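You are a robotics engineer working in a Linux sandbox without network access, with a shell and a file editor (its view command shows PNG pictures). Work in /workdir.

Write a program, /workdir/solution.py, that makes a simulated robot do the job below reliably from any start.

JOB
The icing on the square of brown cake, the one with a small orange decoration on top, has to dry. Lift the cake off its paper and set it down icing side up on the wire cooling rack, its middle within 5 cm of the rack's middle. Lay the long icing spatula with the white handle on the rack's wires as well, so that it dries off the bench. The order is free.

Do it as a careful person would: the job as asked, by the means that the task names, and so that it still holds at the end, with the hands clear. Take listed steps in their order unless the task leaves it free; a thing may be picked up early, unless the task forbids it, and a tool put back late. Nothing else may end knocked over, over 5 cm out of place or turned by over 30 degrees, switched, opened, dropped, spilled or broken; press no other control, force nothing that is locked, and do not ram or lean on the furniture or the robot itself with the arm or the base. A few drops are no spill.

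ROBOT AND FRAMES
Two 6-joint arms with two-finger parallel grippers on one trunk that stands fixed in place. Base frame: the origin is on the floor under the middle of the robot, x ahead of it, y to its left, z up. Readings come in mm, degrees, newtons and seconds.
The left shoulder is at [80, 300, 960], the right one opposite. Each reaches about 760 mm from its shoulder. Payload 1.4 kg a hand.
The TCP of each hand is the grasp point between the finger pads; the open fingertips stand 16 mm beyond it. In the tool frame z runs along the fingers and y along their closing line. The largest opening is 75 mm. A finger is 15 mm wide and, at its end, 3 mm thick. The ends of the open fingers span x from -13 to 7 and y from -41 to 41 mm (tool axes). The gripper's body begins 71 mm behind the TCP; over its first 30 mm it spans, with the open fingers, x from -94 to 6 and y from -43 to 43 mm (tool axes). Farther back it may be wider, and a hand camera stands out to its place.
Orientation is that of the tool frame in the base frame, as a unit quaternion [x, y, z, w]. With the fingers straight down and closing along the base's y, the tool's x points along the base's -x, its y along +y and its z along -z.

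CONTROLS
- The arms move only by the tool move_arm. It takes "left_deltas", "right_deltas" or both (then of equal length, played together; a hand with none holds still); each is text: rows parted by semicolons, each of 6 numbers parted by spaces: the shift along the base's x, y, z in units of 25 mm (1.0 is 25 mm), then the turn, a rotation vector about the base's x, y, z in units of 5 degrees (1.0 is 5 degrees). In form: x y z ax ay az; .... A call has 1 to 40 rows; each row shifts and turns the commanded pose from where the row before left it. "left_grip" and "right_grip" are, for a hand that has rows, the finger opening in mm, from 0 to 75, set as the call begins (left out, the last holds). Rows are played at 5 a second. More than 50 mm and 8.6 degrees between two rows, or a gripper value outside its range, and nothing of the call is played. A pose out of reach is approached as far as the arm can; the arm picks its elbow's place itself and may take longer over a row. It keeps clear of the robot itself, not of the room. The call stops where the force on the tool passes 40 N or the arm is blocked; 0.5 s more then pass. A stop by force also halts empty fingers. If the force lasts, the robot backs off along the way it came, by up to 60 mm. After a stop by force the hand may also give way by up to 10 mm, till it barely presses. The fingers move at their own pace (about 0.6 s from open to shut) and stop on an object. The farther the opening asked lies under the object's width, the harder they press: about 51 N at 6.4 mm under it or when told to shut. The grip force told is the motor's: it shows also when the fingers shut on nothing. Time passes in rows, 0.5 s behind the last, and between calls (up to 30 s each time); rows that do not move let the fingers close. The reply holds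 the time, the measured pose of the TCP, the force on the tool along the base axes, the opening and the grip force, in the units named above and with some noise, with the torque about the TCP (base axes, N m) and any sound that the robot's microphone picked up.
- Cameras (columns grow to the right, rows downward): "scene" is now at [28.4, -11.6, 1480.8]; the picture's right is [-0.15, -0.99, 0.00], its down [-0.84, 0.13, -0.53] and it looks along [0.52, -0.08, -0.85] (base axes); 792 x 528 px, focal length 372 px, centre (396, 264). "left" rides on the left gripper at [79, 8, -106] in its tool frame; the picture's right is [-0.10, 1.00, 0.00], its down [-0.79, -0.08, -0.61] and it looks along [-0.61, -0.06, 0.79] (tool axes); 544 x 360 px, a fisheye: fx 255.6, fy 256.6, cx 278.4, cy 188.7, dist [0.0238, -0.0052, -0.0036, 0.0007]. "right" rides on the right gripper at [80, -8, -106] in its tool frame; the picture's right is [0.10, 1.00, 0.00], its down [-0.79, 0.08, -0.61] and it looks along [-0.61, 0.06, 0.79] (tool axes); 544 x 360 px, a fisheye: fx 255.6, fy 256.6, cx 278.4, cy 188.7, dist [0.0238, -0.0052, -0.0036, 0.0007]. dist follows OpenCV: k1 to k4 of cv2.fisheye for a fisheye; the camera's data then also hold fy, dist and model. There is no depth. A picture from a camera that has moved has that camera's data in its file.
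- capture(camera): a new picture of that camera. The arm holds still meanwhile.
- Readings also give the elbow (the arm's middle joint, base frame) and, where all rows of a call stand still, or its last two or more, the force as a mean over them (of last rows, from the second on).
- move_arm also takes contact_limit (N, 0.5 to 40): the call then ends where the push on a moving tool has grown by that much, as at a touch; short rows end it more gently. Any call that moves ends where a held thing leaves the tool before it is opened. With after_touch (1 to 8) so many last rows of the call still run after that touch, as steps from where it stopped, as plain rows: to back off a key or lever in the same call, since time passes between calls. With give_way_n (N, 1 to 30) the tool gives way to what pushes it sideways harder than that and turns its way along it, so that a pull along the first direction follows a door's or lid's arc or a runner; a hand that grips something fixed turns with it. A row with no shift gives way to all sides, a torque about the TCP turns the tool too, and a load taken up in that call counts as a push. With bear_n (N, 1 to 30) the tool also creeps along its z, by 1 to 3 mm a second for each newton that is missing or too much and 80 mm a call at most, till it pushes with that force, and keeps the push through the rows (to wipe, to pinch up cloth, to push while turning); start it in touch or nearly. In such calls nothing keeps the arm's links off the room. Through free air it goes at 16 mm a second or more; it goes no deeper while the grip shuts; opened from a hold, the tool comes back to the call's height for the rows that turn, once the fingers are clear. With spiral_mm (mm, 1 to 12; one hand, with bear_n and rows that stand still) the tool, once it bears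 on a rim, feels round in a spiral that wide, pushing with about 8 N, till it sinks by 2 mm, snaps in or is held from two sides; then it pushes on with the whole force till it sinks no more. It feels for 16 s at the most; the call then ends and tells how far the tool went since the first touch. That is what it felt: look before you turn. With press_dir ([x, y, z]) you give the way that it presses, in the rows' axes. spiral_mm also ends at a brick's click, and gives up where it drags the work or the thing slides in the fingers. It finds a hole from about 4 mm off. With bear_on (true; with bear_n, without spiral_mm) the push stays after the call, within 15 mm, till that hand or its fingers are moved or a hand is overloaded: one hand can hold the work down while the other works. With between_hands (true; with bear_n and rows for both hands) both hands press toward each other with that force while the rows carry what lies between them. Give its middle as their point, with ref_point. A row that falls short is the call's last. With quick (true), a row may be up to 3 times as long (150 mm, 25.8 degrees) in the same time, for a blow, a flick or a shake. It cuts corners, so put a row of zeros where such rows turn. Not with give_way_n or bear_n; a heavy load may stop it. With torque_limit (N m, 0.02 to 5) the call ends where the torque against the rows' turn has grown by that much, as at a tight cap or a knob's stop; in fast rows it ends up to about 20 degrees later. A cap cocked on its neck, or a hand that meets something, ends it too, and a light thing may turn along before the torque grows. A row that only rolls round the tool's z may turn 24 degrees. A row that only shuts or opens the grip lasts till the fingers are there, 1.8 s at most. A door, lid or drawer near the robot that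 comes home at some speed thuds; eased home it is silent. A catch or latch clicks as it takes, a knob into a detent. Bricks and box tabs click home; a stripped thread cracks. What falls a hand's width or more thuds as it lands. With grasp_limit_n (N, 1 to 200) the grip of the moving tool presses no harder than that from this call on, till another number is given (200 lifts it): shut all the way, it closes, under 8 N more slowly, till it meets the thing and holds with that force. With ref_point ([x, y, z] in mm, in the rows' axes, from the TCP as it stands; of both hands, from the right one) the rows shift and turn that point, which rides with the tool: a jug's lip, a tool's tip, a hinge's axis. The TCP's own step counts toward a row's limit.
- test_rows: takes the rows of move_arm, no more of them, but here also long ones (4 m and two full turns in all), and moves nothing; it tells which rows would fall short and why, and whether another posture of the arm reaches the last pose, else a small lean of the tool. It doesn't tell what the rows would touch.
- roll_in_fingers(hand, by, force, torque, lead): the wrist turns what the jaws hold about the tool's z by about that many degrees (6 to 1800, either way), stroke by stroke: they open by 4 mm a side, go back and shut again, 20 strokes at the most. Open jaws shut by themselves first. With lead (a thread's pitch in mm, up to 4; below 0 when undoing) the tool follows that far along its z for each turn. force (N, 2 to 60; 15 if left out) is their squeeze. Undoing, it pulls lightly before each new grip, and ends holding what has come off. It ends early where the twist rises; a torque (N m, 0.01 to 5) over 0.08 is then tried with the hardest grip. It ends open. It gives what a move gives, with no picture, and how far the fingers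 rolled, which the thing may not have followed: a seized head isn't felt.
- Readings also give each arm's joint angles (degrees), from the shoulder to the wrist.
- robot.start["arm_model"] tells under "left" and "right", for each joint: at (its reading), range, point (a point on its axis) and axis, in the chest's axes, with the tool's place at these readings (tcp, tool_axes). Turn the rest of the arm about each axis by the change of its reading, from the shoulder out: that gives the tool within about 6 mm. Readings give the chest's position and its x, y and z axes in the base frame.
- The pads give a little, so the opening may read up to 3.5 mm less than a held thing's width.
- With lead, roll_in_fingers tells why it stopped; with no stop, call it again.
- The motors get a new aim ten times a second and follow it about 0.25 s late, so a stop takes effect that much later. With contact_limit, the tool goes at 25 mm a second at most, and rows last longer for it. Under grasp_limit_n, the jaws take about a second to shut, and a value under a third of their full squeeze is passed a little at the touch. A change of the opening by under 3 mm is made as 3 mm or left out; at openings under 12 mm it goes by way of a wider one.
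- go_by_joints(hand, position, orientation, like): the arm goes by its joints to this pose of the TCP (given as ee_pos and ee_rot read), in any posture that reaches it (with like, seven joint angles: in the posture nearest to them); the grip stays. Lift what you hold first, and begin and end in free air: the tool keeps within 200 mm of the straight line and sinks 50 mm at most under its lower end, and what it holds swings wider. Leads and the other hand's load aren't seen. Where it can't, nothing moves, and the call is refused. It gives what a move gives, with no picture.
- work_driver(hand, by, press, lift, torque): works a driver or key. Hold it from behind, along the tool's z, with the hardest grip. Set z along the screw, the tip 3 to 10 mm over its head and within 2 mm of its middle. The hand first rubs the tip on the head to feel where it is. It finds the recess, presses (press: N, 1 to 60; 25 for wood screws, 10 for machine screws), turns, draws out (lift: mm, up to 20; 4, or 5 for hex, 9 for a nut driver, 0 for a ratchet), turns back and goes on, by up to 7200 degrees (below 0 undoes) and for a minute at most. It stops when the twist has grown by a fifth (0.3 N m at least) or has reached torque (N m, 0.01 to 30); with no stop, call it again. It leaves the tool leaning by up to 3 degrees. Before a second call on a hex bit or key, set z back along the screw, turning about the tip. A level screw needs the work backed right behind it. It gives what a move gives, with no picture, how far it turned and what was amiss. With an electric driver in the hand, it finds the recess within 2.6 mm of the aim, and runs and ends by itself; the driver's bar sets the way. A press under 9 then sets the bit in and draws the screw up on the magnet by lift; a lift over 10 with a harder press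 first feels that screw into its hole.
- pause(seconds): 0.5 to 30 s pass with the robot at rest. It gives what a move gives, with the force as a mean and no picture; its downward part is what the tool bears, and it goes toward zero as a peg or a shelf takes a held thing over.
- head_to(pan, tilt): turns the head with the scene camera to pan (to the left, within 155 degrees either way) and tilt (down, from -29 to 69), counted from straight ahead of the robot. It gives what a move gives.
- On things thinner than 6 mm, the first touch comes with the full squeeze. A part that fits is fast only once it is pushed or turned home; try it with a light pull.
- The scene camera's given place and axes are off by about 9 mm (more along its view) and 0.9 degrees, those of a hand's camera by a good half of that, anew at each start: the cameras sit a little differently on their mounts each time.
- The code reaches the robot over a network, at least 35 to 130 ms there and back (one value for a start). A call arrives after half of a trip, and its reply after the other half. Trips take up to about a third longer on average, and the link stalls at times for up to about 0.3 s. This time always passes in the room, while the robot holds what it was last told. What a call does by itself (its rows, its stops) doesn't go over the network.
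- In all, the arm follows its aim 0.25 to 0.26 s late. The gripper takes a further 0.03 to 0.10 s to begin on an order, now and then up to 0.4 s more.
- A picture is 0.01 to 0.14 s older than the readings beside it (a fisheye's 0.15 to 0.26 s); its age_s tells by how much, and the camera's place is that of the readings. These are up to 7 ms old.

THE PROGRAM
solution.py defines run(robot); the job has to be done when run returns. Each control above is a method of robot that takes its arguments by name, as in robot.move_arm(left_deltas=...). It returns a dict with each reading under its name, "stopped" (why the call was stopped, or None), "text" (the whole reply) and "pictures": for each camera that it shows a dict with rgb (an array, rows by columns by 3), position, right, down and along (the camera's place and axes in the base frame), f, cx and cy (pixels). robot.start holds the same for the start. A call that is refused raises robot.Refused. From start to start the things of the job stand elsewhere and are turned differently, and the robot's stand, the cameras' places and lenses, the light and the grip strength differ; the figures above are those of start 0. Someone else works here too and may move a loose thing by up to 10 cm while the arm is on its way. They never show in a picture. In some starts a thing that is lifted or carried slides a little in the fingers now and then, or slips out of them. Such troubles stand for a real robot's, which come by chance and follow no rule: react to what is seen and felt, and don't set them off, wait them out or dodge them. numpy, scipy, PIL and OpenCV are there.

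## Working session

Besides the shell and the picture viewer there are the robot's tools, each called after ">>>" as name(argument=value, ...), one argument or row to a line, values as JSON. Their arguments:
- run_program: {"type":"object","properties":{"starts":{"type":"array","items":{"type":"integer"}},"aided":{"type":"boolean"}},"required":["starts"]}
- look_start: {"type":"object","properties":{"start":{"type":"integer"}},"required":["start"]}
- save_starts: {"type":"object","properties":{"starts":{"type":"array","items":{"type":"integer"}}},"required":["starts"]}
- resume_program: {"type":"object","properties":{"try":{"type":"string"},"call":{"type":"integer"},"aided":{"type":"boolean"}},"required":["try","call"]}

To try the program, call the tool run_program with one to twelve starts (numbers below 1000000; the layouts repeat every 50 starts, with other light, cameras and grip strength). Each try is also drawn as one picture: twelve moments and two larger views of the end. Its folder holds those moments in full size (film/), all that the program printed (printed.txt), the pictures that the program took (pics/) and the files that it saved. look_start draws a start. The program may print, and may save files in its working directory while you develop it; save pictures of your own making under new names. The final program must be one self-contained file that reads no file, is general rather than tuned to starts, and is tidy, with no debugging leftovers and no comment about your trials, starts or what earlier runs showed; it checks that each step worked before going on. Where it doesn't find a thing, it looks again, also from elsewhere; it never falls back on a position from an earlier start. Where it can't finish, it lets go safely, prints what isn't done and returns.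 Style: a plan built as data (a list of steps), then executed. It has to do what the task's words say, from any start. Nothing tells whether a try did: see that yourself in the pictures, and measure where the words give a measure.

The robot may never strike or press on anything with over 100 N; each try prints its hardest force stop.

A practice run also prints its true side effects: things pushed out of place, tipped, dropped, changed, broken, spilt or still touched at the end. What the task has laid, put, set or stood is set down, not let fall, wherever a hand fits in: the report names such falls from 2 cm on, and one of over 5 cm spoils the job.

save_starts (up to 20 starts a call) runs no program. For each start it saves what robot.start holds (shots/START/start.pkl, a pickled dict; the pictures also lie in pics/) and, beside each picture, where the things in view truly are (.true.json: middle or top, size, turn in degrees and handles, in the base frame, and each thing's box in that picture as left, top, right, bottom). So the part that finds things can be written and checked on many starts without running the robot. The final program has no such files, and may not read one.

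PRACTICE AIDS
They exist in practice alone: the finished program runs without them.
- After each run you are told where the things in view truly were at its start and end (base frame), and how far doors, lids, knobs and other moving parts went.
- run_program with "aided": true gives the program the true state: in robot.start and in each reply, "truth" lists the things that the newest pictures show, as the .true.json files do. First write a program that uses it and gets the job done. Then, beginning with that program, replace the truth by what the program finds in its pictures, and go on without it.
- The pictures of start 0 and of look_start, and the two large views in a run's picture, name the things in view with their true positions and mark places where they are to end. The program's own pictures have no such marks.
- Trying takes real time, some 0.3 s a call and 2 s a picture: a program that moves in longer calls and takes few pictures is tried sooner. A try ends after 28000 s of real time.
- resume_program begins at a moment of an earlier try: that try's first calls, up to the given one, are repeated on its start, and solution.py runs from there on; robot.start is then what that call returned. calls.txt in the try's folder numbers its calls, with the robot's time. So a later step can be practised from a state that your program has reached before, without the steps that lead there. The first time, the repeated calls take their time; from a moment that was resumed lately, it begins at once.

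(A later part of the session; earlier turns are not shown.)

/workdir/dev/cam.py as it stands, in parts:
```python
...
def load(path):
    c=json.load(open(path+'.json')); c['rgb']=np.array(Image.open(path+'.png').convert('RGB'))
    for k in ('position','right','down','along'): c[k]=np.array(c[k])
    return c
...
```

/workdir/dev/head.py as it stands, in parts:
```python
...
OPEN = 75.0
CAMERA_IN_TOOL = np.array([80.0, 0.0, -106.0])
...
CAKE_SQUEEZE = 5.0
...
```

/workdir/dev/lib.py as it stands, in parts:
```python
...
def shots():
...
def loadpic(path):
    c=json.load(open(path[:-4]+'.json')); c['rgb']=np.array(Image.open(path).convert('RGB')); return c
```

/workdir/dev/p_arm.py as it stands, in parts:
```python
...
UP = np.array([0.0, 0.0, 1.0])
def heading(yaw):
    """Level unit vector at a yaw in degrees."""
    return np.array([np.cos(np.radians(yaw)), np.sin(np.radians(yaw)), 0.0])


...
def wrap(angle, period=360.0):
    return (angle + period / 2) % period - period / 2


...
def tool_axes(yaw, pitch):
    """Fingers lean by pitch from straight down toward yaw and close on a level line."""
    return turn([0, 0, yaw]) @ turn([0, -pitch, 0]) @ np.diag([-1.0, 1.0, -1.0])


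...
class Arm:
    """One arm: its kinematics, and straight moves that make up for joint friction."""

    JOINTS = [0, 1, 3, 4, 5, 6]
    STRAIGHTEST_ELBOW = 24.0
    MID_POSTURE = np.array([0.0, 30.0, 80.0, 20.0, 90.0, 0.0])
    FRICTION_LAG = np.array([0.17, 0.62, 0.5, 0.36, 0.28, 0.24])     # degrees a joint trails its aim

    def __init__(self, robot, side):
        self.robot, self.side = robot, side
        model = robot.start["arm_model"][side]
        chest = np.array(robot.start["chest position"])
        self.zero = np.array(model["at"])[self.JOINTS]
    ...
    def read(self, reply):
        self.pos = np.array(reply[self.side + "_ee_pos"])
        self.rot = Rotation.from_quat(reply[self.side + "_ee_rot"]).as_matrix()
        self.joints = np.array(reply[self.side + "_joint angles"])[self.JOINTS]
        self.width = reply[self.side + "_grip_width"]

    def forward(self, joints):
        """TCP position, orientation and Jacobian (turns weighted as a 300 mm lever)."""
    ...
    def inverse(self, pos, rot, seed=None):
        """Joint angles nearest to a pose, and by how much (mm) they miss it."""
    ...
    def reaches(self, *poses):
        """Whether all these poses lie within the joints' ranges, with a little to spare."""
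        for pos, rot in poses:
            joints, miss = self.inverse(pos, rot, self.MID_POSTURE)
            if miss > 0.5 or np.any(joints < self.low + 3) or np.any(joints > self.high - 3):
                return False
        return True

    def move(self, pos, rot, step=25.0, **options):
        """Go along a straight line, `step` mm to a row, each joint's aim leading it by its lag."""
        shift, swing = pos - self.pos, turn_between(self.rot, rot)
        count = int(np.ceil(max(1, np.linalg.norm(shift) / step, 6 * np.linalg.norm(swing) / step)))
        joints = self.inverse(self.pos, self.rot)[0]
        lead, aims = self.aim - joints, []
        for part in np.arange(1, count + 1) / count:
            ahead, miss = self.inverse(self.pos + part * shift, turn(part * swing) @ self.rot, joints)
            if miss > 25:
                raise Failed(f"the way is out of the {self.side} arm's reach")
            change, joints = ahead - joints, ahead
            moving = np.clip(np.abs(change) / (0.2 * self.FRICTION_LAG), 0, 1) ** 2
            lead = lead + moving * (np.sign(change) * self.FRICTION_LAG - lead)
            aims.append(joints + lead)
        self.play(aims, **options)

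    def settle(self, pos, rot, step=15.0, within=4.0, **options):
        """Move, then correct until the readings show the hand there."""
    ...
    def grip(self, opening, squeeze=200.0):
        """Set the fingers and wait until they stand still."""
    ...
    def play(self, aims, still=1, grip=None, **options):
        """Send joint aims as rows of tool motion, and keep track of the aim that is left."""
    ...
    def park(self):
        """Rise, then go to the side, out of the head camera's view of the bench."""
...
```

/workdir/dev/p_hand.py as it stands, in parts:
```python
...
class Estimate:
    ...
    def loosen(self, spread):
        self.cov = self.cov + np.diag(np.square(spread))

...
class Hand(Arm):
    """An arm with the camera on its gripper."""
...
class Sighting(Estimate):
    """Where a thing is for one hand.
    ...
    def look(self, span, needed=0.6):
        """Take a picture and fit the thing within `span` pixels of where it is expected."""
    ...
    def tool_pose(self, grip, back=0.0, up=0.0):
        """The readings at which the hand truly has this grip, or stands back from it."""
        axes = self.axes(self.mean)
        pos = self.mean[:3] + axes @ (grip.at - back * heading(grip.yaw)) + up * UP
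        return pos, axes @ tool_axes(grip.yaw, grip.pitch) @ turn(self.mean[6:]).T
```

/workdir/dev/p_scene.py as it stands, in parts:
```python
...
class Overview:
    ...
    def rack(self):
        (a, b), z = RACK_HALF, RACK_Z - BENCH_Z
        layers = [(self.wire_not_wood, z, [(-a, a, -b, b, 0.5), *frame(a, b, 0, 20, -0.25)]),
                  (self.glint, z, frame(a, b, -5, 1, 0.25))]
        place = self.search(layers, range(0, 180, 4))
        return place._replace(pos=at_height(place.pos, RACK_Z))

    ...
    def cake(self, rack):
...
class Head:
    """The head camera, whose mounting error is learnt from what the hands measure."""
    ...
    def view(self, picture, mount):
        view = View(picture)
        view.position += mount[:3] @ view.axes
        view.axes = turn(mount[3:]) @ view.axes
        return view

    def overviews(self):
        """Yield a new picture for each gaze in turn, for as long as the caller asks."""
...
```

```bash
cd /workdir && cat dev/p_scene.py dev/p_hand.py
```

```text
# ------------------------------------------- finding things from the head

Place = namedtuple("Place", "pos yaw score")


def local_xy(place, point):
    """A point's level coordinates along and across a thing."""
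    offset = np.asarray(point) - place.pos
    return np.array([offset @ heading(place.yaw), offset @ heading(place.yaw + 90)])


def top_view(view, image, centre, radius, cell, z):
    """An image as seen from above on the level z; rows run along x, columns along y."""
    steps = np.arange(-radius, radius + 1) * cell
    x, y = np.meshgrid(centre[0] + steps, centre[1] + steps, indexing="ij")
    return sample(image, view.project(np.dstack([x, y, np.full_like(x, z)])))


class Overview:
    """A head-camera picture, searched with flat templates of the three things.

    A template is a list of layers (colour map, height, patches); a patch
    (x0, x1, y0, y1, weight) adds the map's weighted mean over that rectangle.
    """

    WORKSPACE = (np.array([620.0, 0.0, BENCH_Z]), 560.0)

    def __init__(self, view):
        self.view = view
        red, blue = view.rgb[..., 0], view.rgb[..., 2]
        grey = (blue + 2) / (red + 8)
        bench = top_view(view, np.dstack([red, grey]), self.WORKSPACE[0], 30, 10.0, BENCH_Z)
        wooden = (bench[..., 1] < 0.33) & (bench[..., 0] > 60)
        light = np.median(bench[..., 0][wooden]) if wooden.any() else 200.0
        level = red / light
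        self.pale = ramp(grey, 0.35, 0.55) * ramp(level, 0.6, 0.85)
        self.dark = ramp(level, 0.55, 0.35) * ramp(grey, 0.15, 0.3)
        self.crumb = ramp(level, 0.8, 0.6) * ramp(grey, 0.35, 0.22)
        self.orange = ramp(level, 0.7, 0.95) * ramp(grey, 0.5, 0.35)
        glint = cv2.morphologyEx(blue, cv2.MORPH_TOPHAT, np.ones((5, 5))) / light
        wire = ramp(cv2.morphologyEx(glint, cv2.MORPH_CLOSE, np.ones((7, 7))), 0.08, 0.2)
        self.wire_not_wood = wire - (1 - wire) * ramp(grey, 0.45, 0.3)
        self.glint = ramp(glint, 0.05, 0.3)

    def match(self, layers, centre, span, cell, yaws):
        """Best place of a template within `span` of a centre, among some yaws."""
        size = max(np.hypot(x, y) for layer in layers for p in layer[2] for x in p[:2] for y in p[2:4])
        half, reach = int(size / cell) + 2, int(span / cell)
        x, y = np.mgrid[-half:half + 1, -half:half + 1].astype(np.float32) * cell
        maps = [top_view(self.view, image, centre, half + reach, cell, centre[2] + z) for image, z, _ in layers]
        best = Place(centre, 0.0, -np.inf)
        for yaw in yaws:
            cos, sin, _ = heading(yaw).astype(np.float32)
            u, v = cos * x + sin * y, cos * y - sin * x
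            score = 0
            for seen, (_, _, patches) in zip(maps, layers):
                kernel = 0
                for x0, x1, y0, y1, weight in patches:
                    depth = np.minimum(np.minimum(u - x0, x1 - u), np.minimum(v - y0, y1 - v))
                    patch = ramp(depth, -cell / 2, cell / 2)
                    kernel = kernel + patch * np.float32(weight / patch.sum())
                score = score + cv2.matchTemplate(seen, kernel, cv2.TM_CCORR)
            if score.max() > best.score:
                row, column = np.unravel_index(score.argmax(), score.shape)
                best = Place(centre + cell * np.array([row - reach, column - reach, 0]), wrap(yaw), float(score.max()))
        return best

    def refine(self, layers, place):
        return self.match(layers, place.pos, 10, 1.5, place.yaw + np.arange(-5, 5.5))

    def search(self, layers, yaws, rack=None):
        """Search the workspace; what is seen over the rack stands on the rack's level."""
        place = self.match(layers, *self.WORKSPACE, 4.0, yaws)
        eye = self.view.position
        raised = eye + (place.pos - eye) * (RACK_Z - eye[2]) / (BENCH_Z - eye[2])
        if rack is not None and np.all(np.abs(local_xy(rack, raised)) < RACK_HALF):
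            place = place._replace(pos=raised)
        return self.refine(layers, place)

    def rack(self):
        (a, b), z = RACK_HALF, RACK_Z - BENCH_Z
        layers = [(self.wire_not_wood, z, [(-a, a, -b, b, 0.5), *frame(a, b, 0, 20, -0.25)]),
                  (self.glint, z, frame(a, b, -5, 1, 0.25))]
        place = self.search(layers, range(0, 180, 4))
        return place._replace(pos=at_height(place.pos, RACK_Z))

    def spatula(self, rack):
        def bar(span, half, weight):
            return [(*span, 2 - half, half - 2, weight), (*span, half + 5, half + 20, -weight / 2),
                    (*span, -half - 20, -half - 5, -weight / 2)]

        ends = [(x, x + 15, -9, 9, -0.05) for x in (HANDLE_SPAN[0] - 22, HANDLE_SPAN[1] + 10)]
        layers = [(self.pale, np.mean(HANDLE_HEIGHTS) - 3, bar(HANDLE_SPAN, HANDLE_HALF_WIDTH, 0.6) + ends),
                  (self.dark, BLADE_TIP_HEIGHT / 2, bar((0, SPATULA_HALF[0]), SPATULA_HALF[1], 0.4))]
        return self.search(layers, range(0, 360, 4), rack)

    def cake(self, rack):
        a, b = CAKE_HALF
        layers = [(self.pale, CAKE_HEIGHT, frame(a, b, -14, 0, 0.5) + frame(a, b, 3, 11, -0.15)),
                  (self.orange, DECORATION_HEIGHT, [(-10, 10, -10, 10, 0.3)]),
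                  (self.crumb, 0.75 * CRUMB_HEIGHT, frame(a, b, -4, 4, 0.3)),
                  (self.crumb, 0.25 * CRUMB_HEIGHT, frame(a, b, -4, 4, 0.3) + [(-10, 10, -10, 10, -0.3)])]
        return self.search(layers, range(0, 180, 6), rack)


def frame(a, b, inner, outer, weight):
    """Four patches along a rectangle's sides, from `inner` to `outer` mm outside it."""
    return [(a + inner, a + outer, -b, b, weight / 4), (-a - outer, -a - inner, -b, b, weight / 4),
            (-a, a, b + inner, b + outer, weight / 4), (-a, a, -b - outer, -b - inner, weight / 4)]


class Head:
    """The head camera, whose mounting error is learnt from what the hands measure."""

    GAZES = [(0, 46), (-20, 52), (20, 52), (0, 62), (0, 34)]
    MOUNT_SPREAD = np.array([6.0, 6.0, 9.0, 0.7, 0.7, 0.7])

    def __init__(self, robot):
        self.robot, self.gaze = robot, None
        self.mount, self.cov = np.zeros(6), np.diag(self.MOUNT_SPREAD ** 2)

    def view(self, picture, mount):
        view = View(picture)
        view.position += mount[:3] @ view.axes
        view.axes = turn(mount[3:]) @ view.axes
        return view

    def overviews(self):
        """Yield a new picture for each gaze in turn, for as long as the caller asks."""
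        for gaze in self.GAZES:
            if gaze != self.gaze:
                self.robot.head_to(pan=gaze[0], tilt=gaze[1])
                self.gaze = gaze
            self.picture = self.robot.capture(camera="scene")["pictures"]["scene"]
            yield Overview(self.view(self.picture, self.mount))

    def learn(self, seen, measured):
        """Take in that a point which the head put at `seen` is at `measured` for a hand."""
        measured = at_height(measured, seen[2])
        now = self.view(self.picture, self.mount)
        slopes = np.array([self.view(self.picture, self.mount + nudge).project(measured) - now.project(measured)
                           for nudge in 0.1 * np.eye(6)]).T / 0.1
        surprise = now.project(seen) - now.project(measured)
        weight = np.linalg.inv(slopes @ self.cov @ slopes.T + 2.0 ** 2 * np.eye(2))
        if surprise @ weight @ surprise < 4.0 ** 2:
            gain = self.cov @ slopes.T @ weight
            self.mount, self.cov = self.mount + gain @ surprise, self.cov - gain @ slopes @ self.cov


# --------------------------------------- fitting outlines in hand pictures

# How the colour changes across an edge, from inside a thing to outside it.
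BRIGHTER = (0.6, 0.6, 0.2)
LESS_BROWN = (0.2, 0.6, 0.8)
LESS_ORANGE = (-0.7, 0.6, 0.6)
LESS_PALE = (0.2, -0.2, -1.0)
ANY_CHANGE = (0.0, 0.0, 0.0)

Edge = namedtuple("Edge", "start end inside change slack")     # slack: mm it may lie off the model


class Outline:
    """Points along model edges, as they appear in a picture."""

    def __init__(self, edges, to_pixels, spacing=3.0):
        rows = []
        for edge in edges:
            start, end = np.array(edge.start, float), np.array(edge.end, float)
            length = np.linalg.norm(end - start)
            count = max(1, round(length / spacing))
            rows += [(start + (end - start) * (i + 0.5) / count, (end - start) / length, *edge[2:])
                     for i in range(count)]
        self.points, along, inside, self.change, self.slack = map(np.array, zip(*rows))
        self.pixels = to_pixels(self.points)
        normals = (to_pixels(self.points + along) - self.pixels) @ [[0, 1], [-1, 0]]
        normals /= np.linalg.norm(normals, axis=1, keepdims=True) + 1e-9
        self.normals = normals * np.sign(np.sum(normals * (self.pixels - to_pixels(inside)), axis=1))[:, None]

    def contrast(self, image, shifts, gap):
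        """Expected colour change across each point, for each shift of the points."""
        outer, inner = (sample(image, self.pixels + shifts + s * gap * self.normals) for s in (1, -1))
        rise = np.where(self.change.any(axis=1), np.sum((outer - inner) * self.change, axis=-1),
                        0.7 * np.linalg.norm(outer - inner, axis=-1))
        return rise / (30 + 0.25 * (outer + inner).mean(axis=-1))

    def best_shift(self, image, span):
        steps = np.arange(-span, span + 1, 2.0)
        shifts = np.stack(np.meshgrid(steps, steps), axis=-1).reshape(-1, 1, 2)
        score = np.tanh(self.contrast(cv2.GaussianBlur(image, (0, 0), 2), shifts, 4)).mean(axis=1)
        return shifts[score.argmax(), 0]

    def offsets(self, image, reach):
        """How far outward the picture's edge lies from each point, and how clear it is."""
        steps = np.arange(-reach, reach + 0.1, 0.25)
        contrast = self.contrast(image, steps[:, None, None] * self.normals, 1.25)
        best = (contrast * np.exp(-0.5 * (steps / reach) ** 2)[:, None]).argmax(axis=0)
        return steps[best], ramp(contrast[best, np.arange(len(best))], 0.08, 0.3)


class Estimate:
    """Pose parameters with their covariance, improved by fitting edges in pictures."""

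    def __init__(self, mean, spread):
        self.mean, self.cov = np.array(mean, float), np.diag(np.square(spread))

    def loosen(self, spread):
        self.cov = self.cov + np.diag(np.square(spread))

    def fit(self, image, edges, project, span, needed):
        """Update from one picture if the `needed` share of the outline is found in it.

        edges(params) lists the model's visible edges; project(params, points) draws them.
        """
        prior, params = np.linalg.inv(self.cov), self.mean.copy()
        for reach in (None, 9, 7, 5, 4, 3, 3):
            outline = Outline(edges(params), lambda points: project(params, points))
            if reach is None:
                offsets = outline.normals @ outline.best_shift(image, span)
                clear, noise = 1.0, 4.0
            else:
                offsets, clear = outline.offsets(image, reach)
                noise = 0.15 * reach + 1.3 * outline.slack
            moved = [project(params + nudge, outline.points) for nudge in 0.1 * np.eye(len(params))]
            slopes = np.sum((np.array(moved) - outline.pixels) * outline.normals, axis=2).T / 0.1
            step, misfit = np.zeros(len(params)), 0.0
            for _ in range(5):
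                weights = clear / (noise ** 2 + misfit ** 2) / 4 * np.ones(len(offsets))
                information = prior + slopes.T @ (slopes * weights[:, None])
                step = np.linalg.solve(information, slopes.T @ (weights * offsets) + prior @ (self.mean - params))
                misfit = offsets - slopes @ step
            params = params + step
        self.share = float(np.mean(clear * (np.abs(misfit) < 1.5 * noise)))
        if self.share >= needed:
            self.mean, self.cov = params, np.linalg.inv(information)
        return self.share >= needed


FINGER_INNER = [(7, 0, 16), (-6, 0, 15), (-40, 0, -35)]
FINGER_OUTER = [(7, 0, 16), (7, 2.5, 16), (7, 7.3, -11), (7, 17.4, -35)]


def finger_edges(opening):
    """Outline of the fingers in the tool frame, as the hand's camera sees them."""
    edges = []
    for sign in (1, -1):
        def placed(point):
            return np.array([point[0], sign * (point[1] + opening / 2), point[2]])
        for line in (FINGER_INNER, FINGER_OUTER):
            edges += [Edge(placed(a), placed(b), placed((3, 2, -15)), BRIGHTER, 0.2) for a, b in zip(line, line[1:])]
    return edges


def cake_edges(eye):
    """Outline of the cake, in its own frame, as seen from `eye`."""
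    a, b = CAKE_HALF
    corners = np.array([(a, b, 0), (-a, b, 0), (-a, -b, 0), (a, -b, 0)])
    facing = [eye[1] > b, eye[0] < -a, eye[1] < -b, eye[0] > a]
    top, crumb, middle = CAKE_HEIGHT * UP, CRUMB_HEIGHT * UP, CAKE_HEIGHT / 2 * UP
    edges = []
    for i in range(4):
        start, end = corners[i], corners[(i + 1) % 4]
        if facing[i]:
            edges.append(Edge(start, end, middle, LESS_BROWN, 0.4))
            edges.append(Edge(start + crumb, end + crumb, start, LESS_BROWN, 2.0))
        if facing[i] != (eye[2] > CAKE_HEIGHT):
            edges.append(Edge(start + top, end + top, middle, ANY_CHANGE, 0.8))
        if facing[i] != facing[i - 1]:
            edges.append(Edge(start, start + crumb, middle, LESS_BROWN, 0.5))
    centre, radii = DECORATION_HEIGHT * UP, np.array(DECORATION_RADII)
    sight = (centre - eye) / radii
    side = heading(bearing(sight) - 90)
    rise = np.cross(side, sight / np.linalg.norm(sight))
    arc = [centre + radii * (np.cos(t) * side + np.sin(t) * rise) for t in np.radians(np.arange(-30, 211, 12))]
    return edges + [Edge(p, q, centre, LESS_ORANGE, 4.0) for p, q in zip(arc, arc[1:])]


def spatula_edges(eye):
    """Outline of the spatula, in its own frame, as seen from above."""
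    (rear, front), (low, high), (tip, half) = HANDLE_SPAN, HANDLE_HEIGHTS, SPATULA_HALF
    handle, blade = ((rear + front) / 2, 0, (low + high) / 2), (tip / 2, 0, BLADE_TIP_HEIGHT / 2)
    edges = [Edge((front, -9, high + 4), (front, 9, high + 4), handle, LESS_PALE, 1.0),
             Edge((tip, -7, BLADE_TIP_HEIGHT), (tip, 7, BLADE_TIP_HEIGHT), blade, BRIGHTER, 1.0)]
    for sign in (1, -1):
        edges += [Edge((rear, sign * HANDLE_HALF_WIDTH, low), (front, sign * HANDLE_HALF_WIDTH, high),
                       handle, LESS_PALE, 1.2),
                  Edge((15, sign * half, 1), (tip - 15, sign * half, BLADE_TIP_HEIGHT - 1), blade, BRIGHTER, 0.4)]
    return edges


class Hand(Arm):
    """An arm with the camera on its gripper."""

    mount_shift = None

    def view(self):
        """A new picture, its camera placed in the tool frame by where the fingers appear."""
        view = View(self.robot.capture(camera=self.side)["pictures"][self.side])
        view.position, view.axes = (view.position - self.pos) @ self.rot, view.axes @ self.rot
        if self.mount_shift is None:
            shift = Estimate(np.zeros(3), [4.0, 4.0, 4.0])
            if not shift.fit(view.rgb, lambda _: finger_edges(self.width),
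                             lambda params, points: view.project(points + params), 26, 0.55):
                raise Failed(f"the {self.side} camera does not show the fingers")
            self.mount_shift = shift.mean
        view.position = view.position - self.mount_shift
        return view


class Sighting(Estimate):
    """Where a thing is for one hand.

    The parameters are its position, its lean and yaw, and the turn by which the
    tool's true axes differ from the arm's readings.
    """

    DRIFT = [1.5, 1.5, 1.5, 0.1, 0.1, 0.3, 0.4, 0.4, 0.4]

    def __init__(self, hand, edges, place, lean=0.3):
        super().__init__([*place.pos, 0, 0, place.yaw, 0, 0, 0], [20, 20, 10, lean, lean, 2.5, 3, 3, 3])
        self.hand, self.edges = hand, edges

    @staticmethod
    def axes(params):
        return turn([0, 0, params[5]]) @ turn([params[3], params[4], 0])

    @property
    def place(self):
        return Place(self.mean[:3], self.mean[5], 1.0)

    def look(self, span, needed=0.6):
        """Take a picture and fit the thing within `span` pixels of where it is expected."""
        hand, view = self.hand, self.hand.view()

        def project(params, points):
            return view.project((points @ self.axes(params).T + params[:3] - hand.pos) @ hand.rot @ turn(params[6:]))

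        def edges(params):
            eye = hand.pos + hand.rot @ turn(params[6:]) @ view.position
            return self.edges((eye - params[:3]) @ self.axes(params))

        self.loosen(self.DRIFT)
        return self.fit(view.rgb, edges, project, span, needed)

    def tool_pose(self, grip, back=0.0, up=0.0):
        """The readings at which the hand truly has this grip, or stands back from it."""
        axes = self.axes(self.mean)
        pos = self.mean[:3] + axes @ (grip.at - back * heading(grip.yaw)) + up * UP
        return pos, axes @ tool_axes(grip.yaw, grip.pitch) @ turn(self.mean[6:]).T
```

```bash
cd /workdir && cat dev/x_phys.py dev/lib.py dev/mont.py dev/x_util.py; ls runs/008_start8 runs/008_start8/pics; cat runs/008_start8/printed.txt
```

```text
Grip = namedtuple("Grip", "at yaw pitch")
np.set_printoptions(precision=1, suppress=True, linewidth=200)
def tr(robot):
    r=robot.capture(camera='right'); t=[t for t in r['truth'] if t['name']=='pumpkin cake'][0]; return t['centre'],t['top_z']
def run(robot):
    L=Hand(robot,'left'); A=Hand(robot,'right'); H=Head(robot)
    L.park(); A.park()
    o=next(H.overviews()); rack=o.rack(); cake=o.cake(rack)
    A.move(np.array([560.,0,1010]),tool_axes(55,60),35)
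    s=Sighting(L,cake_edges,cake._replace(yaw=wrap(cake.yaw,180)))
    def best():
        c=[]
        for pitch in range(45,63):
            h=max(26,CAMERA_CLEARANCE-(tool_axes(0,pitch)@CAMERA_IN_TOOL)[2])
            for x in range(-6,-40,-2):
                g=Grip(np.array([x,0,h]),0,pitch)
                if L.reaches(s.tool_pose(g)): c.append((-x+1.0*h+.1*pitch,g)); break
        return min(c,key=lambda k:k[0])[1]
    g=best(); print(g)
    L.settle(*s.tool_pose(g,140,70),step=30); print(s.look(60),s.mean,s.share)
    L.settle(*s.tool_pose(g,85,35)); print(s.look(16),s.mean,s.share)
    g=best(); print(g)
    for i in range(5):
        L.settle(*s.tool_pose(g,60+g.at[0],2),step=8); ok=s.look(10); e=L.pos-s.tool_pose(g,60+g.at[0],2)[0]; print(ok,s.mean,round(s.share,2),e)
        if abs(e[1])<1.3 and abs(e[2])<3: break
    L.move(*s.tool_pose(g),step=4); print(s.look(10,0),s.mean,round(s.share,2),L.pos-s.tool_pose(g)[0],L.joints,tr(robot))
    L.grip(0,CAKE_SQUEEZE); print(L.width,tr(robot)); L.view()
    p,R=s.tool_pose(g)
    L.move(*s.tool_pose(g,8,20),step=4); print(L.pos-p,L.width,tr(robot)); L.view()
    L.settle(*s.tool_pose(g,25,48),step=6); print(L.pos-p,L.width,tr(robot)); L.view()
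    for i in range(2):
        robot.pause(seconds=8); L.play([]); print(L.pos-p,L.width,tr(robot)); L.view()
    for up in (15,10,6,3,0,-3,-6):
        L.move(*s.tool_pose(g,20,up),step=5); print(L.pos-p,L.width,tr(robot)); L.view()
    L.grip(OPEN); L.move(*s.tool_pose(g,70,60),step=8); L.view(); print(tr(robot))
import glob,pickle,json,sys,time
from PIL import Image
for f in ('head','p_arm','p_cam','p_scene','p_hand'):
    try: src=open(f'/workdir/dev/{f}.py').read()
    except FileNotFoundError: continue
    exec(compile(src,f'/workdir/dev/{f}.py','exec'))
np.set_printoptions(precision=2, suppress=True, linewidth=200)
def logs(pat='00[56]'):
    for f in sorted(glob.glob(f'/workdir/runs/{pat}_start*/log.pkl')):
        D=pickle.load(open(f,'rb')); T={}
        for e in D['log']:
            for t in e['truth'] or []:
                if 'centre' in t: T[t['name']]=t
        yield f.split('/')[-2],{e['tag']:e for e in D['log']},T,D
def shots():
    for s in range(50):
        try: d=pickle.load(open(f'/workdir/shots/{s}/start.pkl','rb'))
        except FileNotFoundError: continue
        T={}
        for c in ('scene','left','right'):
            for t in json.load(open(f'/workdir/shots/{s}/pics/000_{c}.true.json'))['things']:
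                if 'centre' in t: T[t['name']]=t
        yield s,d,T
def grid(ims,cols,out='/workdir/dev/v.png'):
    ims=[np.clip(i,0,255).astype(np.uint8) for i in ims]; ims=[np.dstack([i]*3) if i.ndim==2 else i for i in ims]
    while len(ims)%cols: ims.append(ims[0]*0)
    Image.fromarray(np.vstack([np.hstack(ims[i:i+cols]) for i in range(0,len(ims),cols)])).save(out)
def loadpic(path):
    c=json.load(open(path[:-4]+'.json')); c['rgb']=np.array(Image.open(path).convert('RGB')); return c
import sys,glob
from PIL import Image, ImageDraw
def mont(files,out='dev/v.png',cols=3,size=(544,360)):
    rows=(len(files)+cols-1)//cols
    W=Image.new('RGB',(size[0]*cols,size[1]*rows))
    for i,f in enumerate(files):
        a=Image.open(f).convert('RGB')
        if 'left' in f or 'right' in f: a=a.rotate(180)
        a=a.resize(size,Image.LANCZOS); ImageDraw.Draw(a).text((3,3),f.replace('runs/','').replace('/pics',''),fill=(0,255,0))
        W.paste(a,(size[0]*(i%cols),size[1]*(i//cols)))
    W.save(out)
if __name__=='__main__': mont(sys.argv[1:],size=(450,300))
def thing(r,name):
    return [t for t in r['truth'] if t['name']==name and 'centre' in t][0]
def mv(a,p,R,step=25,tag='',**k):
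    p=np.array(p,float)
    q0=a.inverse(a.pos,a.rot)[0]; aim0=a.aim
    r=a.move(p,R,step,**k)
    MOVES.append(dict(side=a.side,tag=tag,q0=q0,aim0=aim0,aim=a.aim,q=a.inverse(a.pos,a.rot)[0],qt=a.inverse(p,R)[0],change=a.change,err=a.pos-p))
    if 0: print(tag,a.side[0],r['time'],p.round(0),'err',(a.pos-p).round(1),turn_between(R,a.rot).round(1),'dq',a.change,'lag',a.aim-a.inverse(a.pos,a.rot)[0],r['stopped'] or '')
    return r
def settle(a,p,R,step=15,tol=1.5):
    mv(a,p,R,step)
    for i in range(2):
        if np.linalg.norm(a.pos-p)<tol: break
        mv(a,p,R,4,tag='  fix')
LOG=[];MOVES=[]
def cap(robot,a,tag):
    r=robot.capture(camera=a.side if a else 'scene')
    p=r['pictures'][a.side if a else 'scene']
    LOG.append(dict(tag=tag,pic=p,pos=a.pos if a else None,rot=a.rot if a else None,truth=r.get('truth'),q=a.joints if a else None,width=a.width if a else 0))
    return r
runs/008_start8:
calls.txt
film
film.png
pics
printed.txt
solution.py

runs/008_start8/pics:
000_left.json
000_left.png
000_right.json
000_right.png
000_scene.json
000_scene.png
007_scene.json
007_scene.png
011_left.json
011_left.png
013_left.json
013_left.png
016_left.json
016_left.png
018_left.json
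018_left.png
019_right.json
019_right.png
024_right.json
024_right.png
025_left.json
025_left.png
027_right.json
027_right.png
028_left.json
028_left.png
035_right.json
035_right.png
036_left.json
036_left.png
040_right.json
040_right.png
041_left.json
041_left.png
045_right.json
045_right.png
046_left.json
046_left.png
048_right.json
048_right.png
049_left.json
049_left.png
051_right.json
051_right.png
052_left.json
052_left.png
055_right.json
055_right.png
056_left.json
056_left.png
058_right.json
058_right.png
059_left.json
059_left.png
061_right.json
061_right.png
062_left.json
062_left.png
064_right.json
064_right.png
065_left.json
065_left.png
068_right.json
068_right.png
069_left.json
069_left.png
074_left.json
074_left.png
075_right.json
075_right.png
Grip(at=array([-6. ,  0. , 43.6]), yaw=0, pitch=61)
True [775.2 400.3 883.9  -0.   -0.   11.2   0.4  -3.    0.7] 0.9739381074905396
True [776.  403.7 885.2   0.   -0.1  11.9  -0.5  -2.9   0.4] 0.9865502715110779
Grip(at=array([-28. ,   0. ,  43.6]), yaw=0, pitch=61)
True [777.  402.9 886.3   0.   -0.1  11.7  -0.3  -3.    0.5] 0.94 [-2.2 -0.4 -1.7]
True [777.1 402.5 886.4   0.   -0.1  11.6  -0.1  -3.    0.5] 0.03 [ -5.2  -0.8 -27.4] [-7.4 72.  23.7 29.7 93.2  2.7] ([773.0, 403.0, 925.0], 963.0)
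9.4 ([772.0, 404.0, 923.0], 960.0)
[-2.5 -1.5 35.8] 9.4 ([758.0, 404.0, 924.0], 962.0)
[-23.6  -6.3  46.3] 9.4 ([732.0, 398.0, 943.0], 982.0)
[-23.2  -6.8  47.9] 9.4 ([732.0, 398.0, 944.0], 983.0)
[-23.3  -6.9  49.1] 9.4 ([731.0, 397.0, 945.0], 984.0)
[-22.5  -3.5  16.1] 9.4 ([750.0, 401.0, 925.0], 964.0)
[-20.1  -5.6  14.2] 9.4 ([753.0, 401.0, 925.0], 963.0)
[-18.5  -3.3  13.1] 9.4 ([754.0, 402.0, 925.0], 962.0)
[-17.6  -5.   12.5] 9.4 ([754.0, 402.0, 925.0], 962.0)
[-17.8  -3.3  11. ] 9.4 ([754.0, 401.0, 924.0], 961.0)
[-16.7  -4.7   9.6] 9.4 ([754.0, 402.0, 924.0], 961.0)
[-16.5  -2.7   9.4] 9.4 ([755.0, 402.0, 924.0], 960.0)
([754.0, 401.0, 925.0], 963.0)
```

```bash
cd /workdir && python3 dev/mont.py runs/008_start8/pics/{013_left,016_left,018_left,019_right,024_right,025_left,027_right,035_right,036_left}.png; cat runs/008_start8/calls.txt | head -30 | cut -c1-400
```

```text
1 2.0 s move_arm
2 4.1 s move_arm
3 6.1 s move_arm
4 8.3 s move_arm
5 9.4 s head_to
6 9.5 s capture
7 14.1 s move_arm
8 18.9 s move_arm
9 18.9 s capture
10 21.0 s move_arm
11 21.1 s capture
12 24.8 s move_arm
13 24.8 s capture
14 27.6 s move_arm
15 27.7 s capture
16 27.8 s capture
17 33.6 s move_arm
18 35.1 s move_arm
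19 36.0 s move_arm
20 36.1 s capture
21 36.2 s capture
22 37.9 s move_arm
23 38.0 s capture
24 38.1 s capture
25 39.8 s move_arm
26 41.8 s move_arm
27 43.4 s move_arm
28 44.9 s move_arm
29 45.0 s capture
30 45.0 s capture
```

View /workdir/dev/v.png

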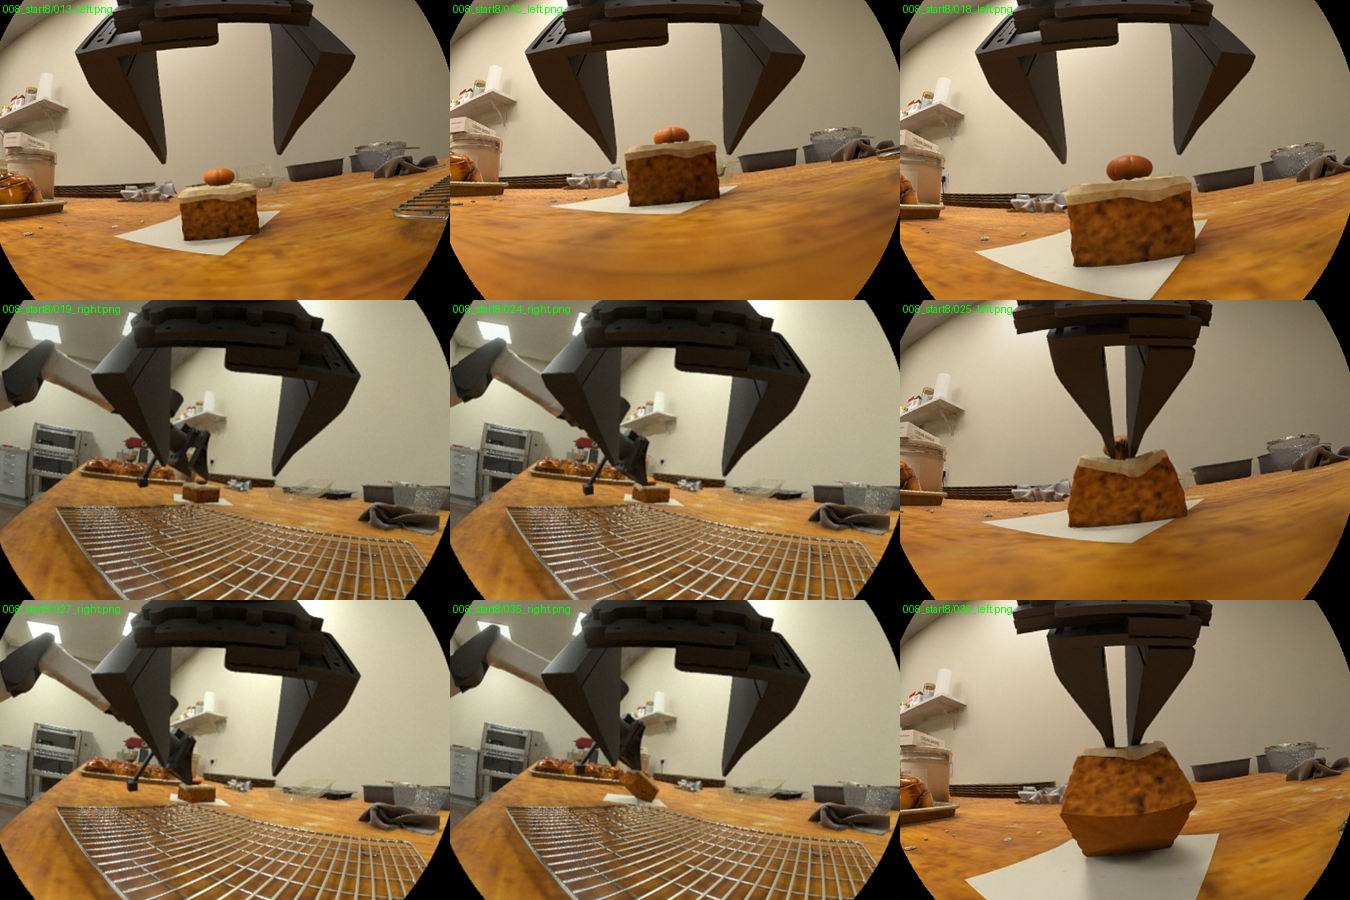

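```bash
cd /workdir && cat > dev/t13.py <<'E'
exec(open('dev/lib.py').read())
for n in ('013','016','018','025','028','036','049','069'):
    c=loadpic(f'runs/008_start8/pics/{n}_left.png')
    print(n,c['position'],np.round(c['along'],3),np.degrees(np.arcsin(c['along'][2])).round(1),c.get('age_s'))
E
python3 dev/t13.py
```

```text
013 [554.4, 362.4, 952.4] [0.98 0.14 0.1 ] 5.7 0.19
016 [584.3, 372.3, 919.4] [0.98 0.14 0.09] 5.4 0.187
018 [612.2, 378.2, 897.0] [0.99 0.14 0.04] 2.1 0.196
025 [628.3, 381.4, 922.3] [0.98 0.14 0.15] 8.8 0.188
028 [613.5, 376.5, 944.4] [0.98 0.15 0.14] 7.9 0.183
036 [594.5, 372.8, 966.2] [0.99 0.14 0.09] 5.1 0.178
049 [596.0, 374.4, 935.2] [0.98 0.15 0.09] 5.4 0.177
069 [602.3, 375.7, 922.7] [0.98 0.15 0.14] 7.8 0.201
```

```bash
cd /workdir && cat > dev/x_reach.py <<'E'
np.set_printoptions(precision=1, suppress=True, linewidth=200)
def run(robot):
    L=Hand(robot,'left')
    print(robot.start['arm_model']['left']['range'])
    L.aim_is_known=False
    L.park(); print(L.pos, L.joints, L.aim)
    R=tool_axes(10,56)
    L.low[2]=10
    S=np.array([80,300,0])
    def P(r): return S+heading(8.5)*r+UP*975
    L.settle(P(630),R,step=30)
    for r in (640,648,654,658,661,663,665,667,669):
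        q,m=L.inverse(P(r),R)
        if m>.5: break
        L.move(P(r),R,4)
        e=L.pos-P(r)
        L.play([],still=2)
        print(r,'q',q[2].round(1),L.joints[2],'err',e,L.pos-P(r),'fk',L.forward(L.joints)[0]-L.pos)
    L.move(P(630),R,4)
    t=robot.test_rows(left_deltas='; '.join(['0.198 0.0296 0 0 0 0']*14)); print(t['text'][:400])
E
cat dev/head.py dev/p_arm.py dev/p_cam.py dev/p_scene.py dev/p_hand.py dev/x_reach.py > solution.py
```

```text
(no output)
```

>>> run_program(
  starts=[8,0],
  aided=true,
)

```text
start 8: the program ran to its end; ended at 21 s after 14 calls; force stops 0; side effects: none; picture: runs/009_start8/film.png
truly, at the start (base frame, mm): pumpkin cake middle [773.0, 403.0, 925.0]; cooling rack top [621.0, 49.0, 918.0], turned 110.0 degrees; icing spatula middle [552.0, -288.0, 915.0], turned -20.0 degrees; cooling rack middle [621.0, 49.0, 909.0], turned 110.0 degrees
truly, at the end (base frame, mm): pumpkin cake middle [773.0, 403.0, 925.0]; cooling rack top [621.0, 49.0, 918.0], turned 110.0 degrees; icing spatula middle [552.0, -288.0, 915.0], turned -20.0 degrees; paper square middle [782.0, 421.0, 901.0], its own corners [[734.0, 508.0, 900.0], [690.0, 389.0, 900.0], [837.0, 328.0, 900.0], [840.0, 468.0, 905.0]], 100% lying open; cooling rack middle [621.0, 49.0, 909.0], turned 110.0 degrees; cinnamon roll middle [665.0, 804.0, 931.0]; clear cake box middle [1100.0, 350.0, 918.0], turned -90.0 degrees; cinnamon roll middle [502.0, 789.0, 929.0]; cinnamon roll middle [793.0, 810.0, 933.0]
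[[-148.0, 173.0], [-88.0, 118.0], [0.0, 0.0], [2.0, 175.0], [-88.0, 88.0], [2.0, 178.0], [-118.0, 118.0]]
[ 240.3  460.9 1051.5] [-41.9  -8.9  95.6  77.9  88.2  -6.3] [-41.6  -8.8  95.8  78.1  88.3  -6.4]
640 q 41.7 41.5 err [-0.3  0.2  0.9] [-0.3  0.2  0.9] fk [ 0.2  0.2 -0.3]
648 q 33.7 31.3 err [1.4 0.2 8.8] [1.4 0.8 8.5] fk [ 0.1 -0.3 -0.1]
654 q 24.6 25.3 err [ 0.4 -0.1 -2.2] [-0.5 -0.1 -6. ] fk [0.1 0.1 0.6]
left hand would fall short: row 7, 8, 9, 10, 11, 12, 13, 14 (row 7: the arm is stretched; short by 5.0 mm and 0.0 degrees; no clear posture reaches the last pose from here; it does with the tool turned by [5.0, -30.0, 0.0] degrees about the base axes)

start 0: the program ran to its end; ended at 21 s after 14 calls; force stops 0; side effects: none; picture: runs/009_start0/film.png
truly, at the start (base frame, mm): pumpkin cake middle [773.0, 303.0, 925.0]; cooling rack top [545.0, -27.0, 918.0], turned 136.0 degrees; icing spatula middle [658.0, -335.0, 915.0], turned -10.0 degrees; cooling rack middle [545.0, -27.0, 909.0], turned 136.0 degrees; flour sack middle [455.0, 490.0, 553.0], turned -90.0 degrees; cinnamon roll middle [502.0, 689.0, 929.0]
truly, at the end (base frame, mm): pumpkin cake middle [773.0, 303.0, 925.0]; cooling rack top [545.0, -27.0, 918.0], turned 136.0 degrees; icing spatula middle [658.0, -335.0, 915.0], turned -10.0 degrees; paper square middle [782.0, 321.0, 901.0], its own corners [[734.0, 408.0, 900.0], [690.0, 289.0, 900.0], [837.0, 228.0, 900.0], [840.0, 368.0, 905.0]], 100% lying open; cinnamon roll middle [665.0, 704.0, 931.0]; cinnamon roll middle [793.0, 710.0, 933.0]; cinnamon roll middle [502.0, 689.0, 929.0]; cooling rack middle [545.0, -27.0, 909.0], turned 136.0 degrees; clear cake box middle [1100.0, 250.0,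 918.0], turned -90.0 degrees; crumpled paper towel middle [1095.0, 553.0, 919.0], its own corners [[1124.0, 629.0, 936.0], [1103.0, 643.0, 901.0], [1092.0, 472.0, 902.0], [1103.0, 475.0, 957.0]], 23% lying open; cinnamon roll middle [653.0, 819.0, 929.0]
[[-148.0, 173.0], [-88.0, 118.0], [0.0, 0.0], [2.0, 175.0], [-88.0, 88.0], [2.0, 178.0], [-118.0, 118.0]]
[ 239.2  460.7 1050.8] [-41.9  -9.   95.8  78.   88.2  -6.7] [-41.7  -8.8  95.7  78.1  88.3  -6.5]
640 q 41.6 42.3 err [-0.8  0.5  1.2] [-0.8  0.5  1.3] fk [ 0.1  0.2 -0.8]
648 q 33.7 34.7 err [-0.4 -1.   1.8] [-0.4 -1.   1.9] fk [ 0.   0.2 -0.7]
654 q 24.3 27.6 err [-0.8  0.4  3.1] [-0.8  0.4  3.1] fk [ 0.4 -0.4 -0. ]
left hand would fall short: row 7, 8, 9, 10, 11, 12, 13, 14 (row 7: the arm is stretched; short by 8.0 mm and 0.0 degrees; no clear posture reaches the last pose from here; it does with the tool turned by [5.0, -30.0, 0.0] degrees about the base axes)
```

```bash
cd /workdir && cat > dev/t14.py <<'E'
exec(open('dev/lib.py').read())
class R: pass
r=R(); r.start=pickle.load(open('shots/0/start.pkl','rb'))
L=Arm(r,'left'); L.low[2]=14
for cy in (203,303,403):
  for el in (30,36):
    print('cake y',cy,'elbow',el)
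    for p in range(50,66,2):
        h=max(22,21+80*np.sin(np.radians(p))-106*np.cos(np.radians(p)))
        Rm=tool_axes(10.5,p); q=L.MID_POSTURE
        for x in np.arange(-90,0,0.5):
            q,m=L.inverse(np.array([773,cy,900+h])+x*heading(10.5),Rm,q)
            if q[2]<el or m>.5: break
        poly=np.array([(7,0,16),(-6,0,15),(-40,0,-35),(7,0,-35)])@tool_axes(0,p).T+[x,0,h]
        im=np.zeros((430,790),np.uint8); cv2.fillPoly(im,[np.round((poly[:,[0,2]]+[39,0])*10).astype(np.int32)],1)
        zz,xx=np.nonzero(im)
        print('  p',p,'h %.0f x %.1f area %.0f'%(h,x,im.sum()/100), 'centroid depth %.1f z %.1f'%(xx.mean()/10,zz.mean()/10) if len(xx) else '')
E
python3 dev/t14.py
```

```text
cake y 203 elbow 30
  p 50 h 22 x -69.0 area 0 
  p 52 h 22 x -60.0 area 0 
  p 54 h 23 x -52.0 area 17 centroid depth 0.9 z 20.6
  p 56 h 28 x -45.5 area 173 centroid depth 3.3 z 27.3
  p 58 h 33 x -38.5 area 300 centroid depth 7.2 z 31.7
  p 60 h 37 x -32.5 area 315 centroid depth 11.3 z 35.1
  p 62 h 42 x -26.0 area 246 centroid depth 16.9 z 37.9
  p 64 h 46 x -20.0 area 120 centroid depth 24.9 z 39.6
cake y 203 elbow 36
  p 50 h 22 x -74.0 area 0 
  p 52 h 22 x -65.5 area 0 
  p 54 h 23 x -57.5 area 0 
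  p 56 h 28 x -50.5 area 41 centroid depth 1.4 z 25.7
  p 58 h 33 x -44.0 area 191 centroid depth 4.3 z 31.0
  p 60 h 37 x -37.5 area 258 centroid depth 8.2 z 34.6
  p 62 h 42 x -31.0 area 230 centroid depth 12.9 z 37.6
  p 64 h 46 x -25.0 area 120 centroid depth 19.9 z 39.6
cake y 303 elbow 30
  p 50 h 22 x -52.5 area 9 centroid depth 0.6 z 18.3
  p 52 h 22 x -44.0 area 237 centroid depth 3.7 z 23.2
  p 54 h 23 x -36.5 area 449 centroid depth 7.7 z 26.2
  p 56 h 28 x -30.0 area 521 centroid depth 11.8 z 30.1
  p 58 h 33 x -23.5 area 502 centroid depth 16.6 z 33.4
  p 60 h 37 x -17.0 area 402 centroid depth 23.1 z 36.0
  p 62 h 42 x -11.0 area 252 centroid depth 31.5 z 38.0
  p 64 h 46 x -5.5 area 120 centroid depth 39.4 z 39.6
cake y 303 elbow 36
  p 50 h 22 x -57.0 area 0 
  p 52 h 22 x -49.0 area 73 centroid depth 1.8 z 20.5
  p 54 h 23 x -41.5 area 308 centroid depth 5.0 z 25.0
  p 56 h 28 x -34.5 area 436 centroid depth 9.1 z 29.4
  p 58 h 33 x -28.5 area 450 centroid depth 13.2 z 32.9
  p 60 h 37 x -22.0 area 389 centroid depth 18.8 z 35.8
  p 62 h 42 x -16.0 area 252 centroid depth 26.5 z 38.0
  p 64 h 46 x -10.0 area 120 centroid depth 34.9 z 39.6
cake y 403 elbow 30
  p 50 h 22 x -56.0 area 0 
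  p 52 h 22 x -48.0 area 101 centroid depth 2.1 z 21.0
  p 54 h 23 x -40.5 area 337 centroid depth 5.5 z 25.3
  p 56 h 28 x -34.0 area 446 centroid depth 9.4 z 29.5
  p 58 h 33 x -27.5 area 462 centroid depth 13.9 z 33.0
  p 60 h 37 x -21.5 area 391 centroid depth 19.2 z 35.9
  p 62 h 42 x -15.5 area 252 centroid depth 27.0 z 38.0
  p 64 h 46 x -9.5 area 120 centroid depth 35.4 z 39.6
cake y 403 elbow 36
  p 50 h 22 x -61.0 area 0 
  p 52 h 22 x -52.5 area 10 centroid depth 0.6 z 18.6
  p 54 h 23 x -45.0 area 198 centroid depth 3.4 z 23.7
  p 56 h 28 x -38.5 area 350 centroid depth 6.9 z 28.8
  p 58 h 33 x -32.5 area 398 centroid depth 10.7 z 32.5
  p 60 h 37 x -26.0 area 369 centroid depth 15.7 z 35.6
  p 62 h 42 x -20.0 area 252 centroid depth 22.5 z 38.0
  p 64 h 46 x -14.5 area 120 centroid depth 30.4 z 39.6
```

```bash
cd /workdir && python3 - <<'E'
s=open('dev/p_arm.py').read()
s=s.replace("""            aims.append(joints + lead)
""","""            rows = int(np.abs(change).max() / (0.4 * step)) + 1
            aims += [joints + lead - change * left / rows for left in reversed(range(rows))]
""")
s=s.replace("STRAIGHTEST_ELBOW = 24.0","STRAIGHTEST_ELBOW = 22.0\n    SPARE = np.array([3.0, 3.0, 9.0, 3.0, 3.0, 3.0])                 # degrees that a plan keeps off the limits")
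s=s.replace("self.low + 3)","self.low + self.SPARE)").replace("self.high - 3)","self.high - self.SPARE)")
open('dev/p_arm.py','w').write(s)
E
cat > dev/x_phys.py <<'E'
Grip = namedtuple("Grip", "at yaw pitch")
np.set_printoptions(precision=1, suppress=True, linewidth=200)
CAMERA_CLEARANCE=21
def tr(robot):
    r=robot.capture(camera='right'); t=[t for t in r['truth'] if t['name']=='pumpkin cake'][0]; return t['centre'],t['top_z']
def run(robot):
    L=Hand(robot,'left'); A=Hand(robot,'right'); H=Head(robot)
    L.aim_is_known=False
    L.park(); A.park()
    o=next(H.overviews()); rack=o.rack(); cake=o.cake(rack)
    A.move(np.array([600.,cake.pos[1]*.2+0,1000]),tool_axes(60,62),35)
    s=Sighting(L,cake_edges,cake._replace(yaw=wrap(cake.yaw,180)))
    def best(pitch):
        h=max(23,CAMERA_CLEARANCE-(tool_axes(0,pitch)@CAMERA_IN_TOOL)[2])
        for x in range(0,-90,-1):
            g=Grip(np.array([x,0,h]),0,pitch)
            if L.reaches(s.tool_pose(g)): return g
    def at(g,x,up=0): return s.tool_pose(g,g.at[0]-x,up)
    g=best(58)
    L.settle(*at(g,-150,70),step=30); s.look(60)
    for pitch,back in ((58,30),(54,10)):
        g=best(pitch)
        L.settle(*at(g,-95,35)); s.loosen([10,10,0,0,0,5,0,0,0]); print(s.look(30),s.mean,round(s.share,2))
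        for i in range(5):
            L.settle(*at(g,-63,2),step=8); ok=s.look(10); e=L.pos-at(g,-63,2)[0]
            if abs(e@heading(s.mean[5]+90))<1.3 and abs(e[2])<3: break
        g=best(pitch); print(i,g)
        L.move(*s.tool_pose(g),step=3); print(s.look(10),round(s.share,2),L.pos-s.tool_pose(g)[0],L.joints[2],tr(robot))
        L.grip(45,CAKE_SQUEEZE); print(L.width,tr(robot)); L.view()
        p,R=s.tool_pose(g)
        L.move(*s.tool_pose(g,back,3),step=3); print(L.pos-p,L.width,tr(robot)); L.view()
        L.settle(*s.tool_pose(g,back,40),step=5); print(L.pos-p,L.width,tr(robot)); L.view()
        L.move(*s.tool_pose(g,back,0),step=5); print(L.pos-p,L.width,tr(robot)); L.view()
        L.grip(OPEN); s.mean[:3]-=back*heading(s.mean[5]); L.move(*at(g,-70,25),step=8)
E
cat dev/head.py dev/p_arm.py dev/p_cam.py dev/p_scene.py dev/p_hand.py dev/x_phys.py > solution.py
cat > dev/t15.py <<'E'
exec(open('dev/lib.py').read())
for s,d,T in shots():
    c=T['pumpkin cake']['centre']; r=T['cooling rack']; sp=T.get('icing spatula')
    rc=np.array(r['centre'])
    print(s,c[:2],rc[:2],r.get('turn_deg',r.get('yaw')),'L %.0f R %.0f'%(np.hypot(rc[0]-80,rc[1]-300),np.hypot(rc[0]-80,rc[1]+300)),sp and sp['centre'][:2])
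print(r)
E
python3 dev/t15.py
```

```text
0 [773.0, 303.0] [545. -27.] 136.0 L 568 R 539 [658.0, -335.0]
1 [773.0, 303.0] [ 605. -112.] -168.0 L 667 R 558 [657.0, -327.0]
2 [773.0, 353.0] [608.  91.] -171.0 L 568 R 657 [511.0, -319.0]
3 [773.0, 303.0] [566.  18.] 178.0 L 562 R 581 [588.0, -313.0]
4 [773.0, 303.0] [576.  32.] -171.0 L 564 R 597 [602.0, -289.0]
5 [723.0, 353.0] [614.  43.] 0.0 L 593 R 635 [576.0, -240.0]
6 [773.0, 353.0] [666. -46.] 118.0 L 681 R 639 [570.0, -346.0]
7 [723.0, 353.0] [621.  52.] 19.0 L 595 R 645 [675.0, -257.0]
8 [773.0, 403.0] [621.  49.] 110.0 L 596 R 644 [552.0, -288.0]
9 [773.0, 303.0] [580.  30.] 0.0 L 568 R 599 [675.0, -153.0]
10 [773.0, 303.0] [650. -12.] 15.0 L 650 R 639 [523.0, -325.0]
11 [773.0, 353.0] [580. -25.] -168.0 L 596 R 571 [679.0, -306.0]
12 [773.0, 303.0] [601. -95.] 119.0 L 654 R 560 [703.0, -386.0]
13 [773.0, 253.0] [ 528. -100.] -178.0 L 601 R 491 [608.0, -339.0]
14 [773.0, 353.0] [687. 109.] 11.0 L 636 R 732 [679.0, -295.0]
15 [773.0, 203.0] [ 663. -167.] 165.0 L 747 R 598 [570.0, -402.0]
16 [723.0, 353.0] [578.  15.] -90.0 L 574 R 589 [606.0, -258.0]Traceback (most recent call last):
  File "/workdir/dev/t15.py", line 3, in <module>
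    c=T['pumpkin cake']['centre']; r=T['cooling rack']; sp=T.get('icing spatula')
                                     ~^^^^^^^^^^^^^^^^
KeyError: 'cooling rack'
```

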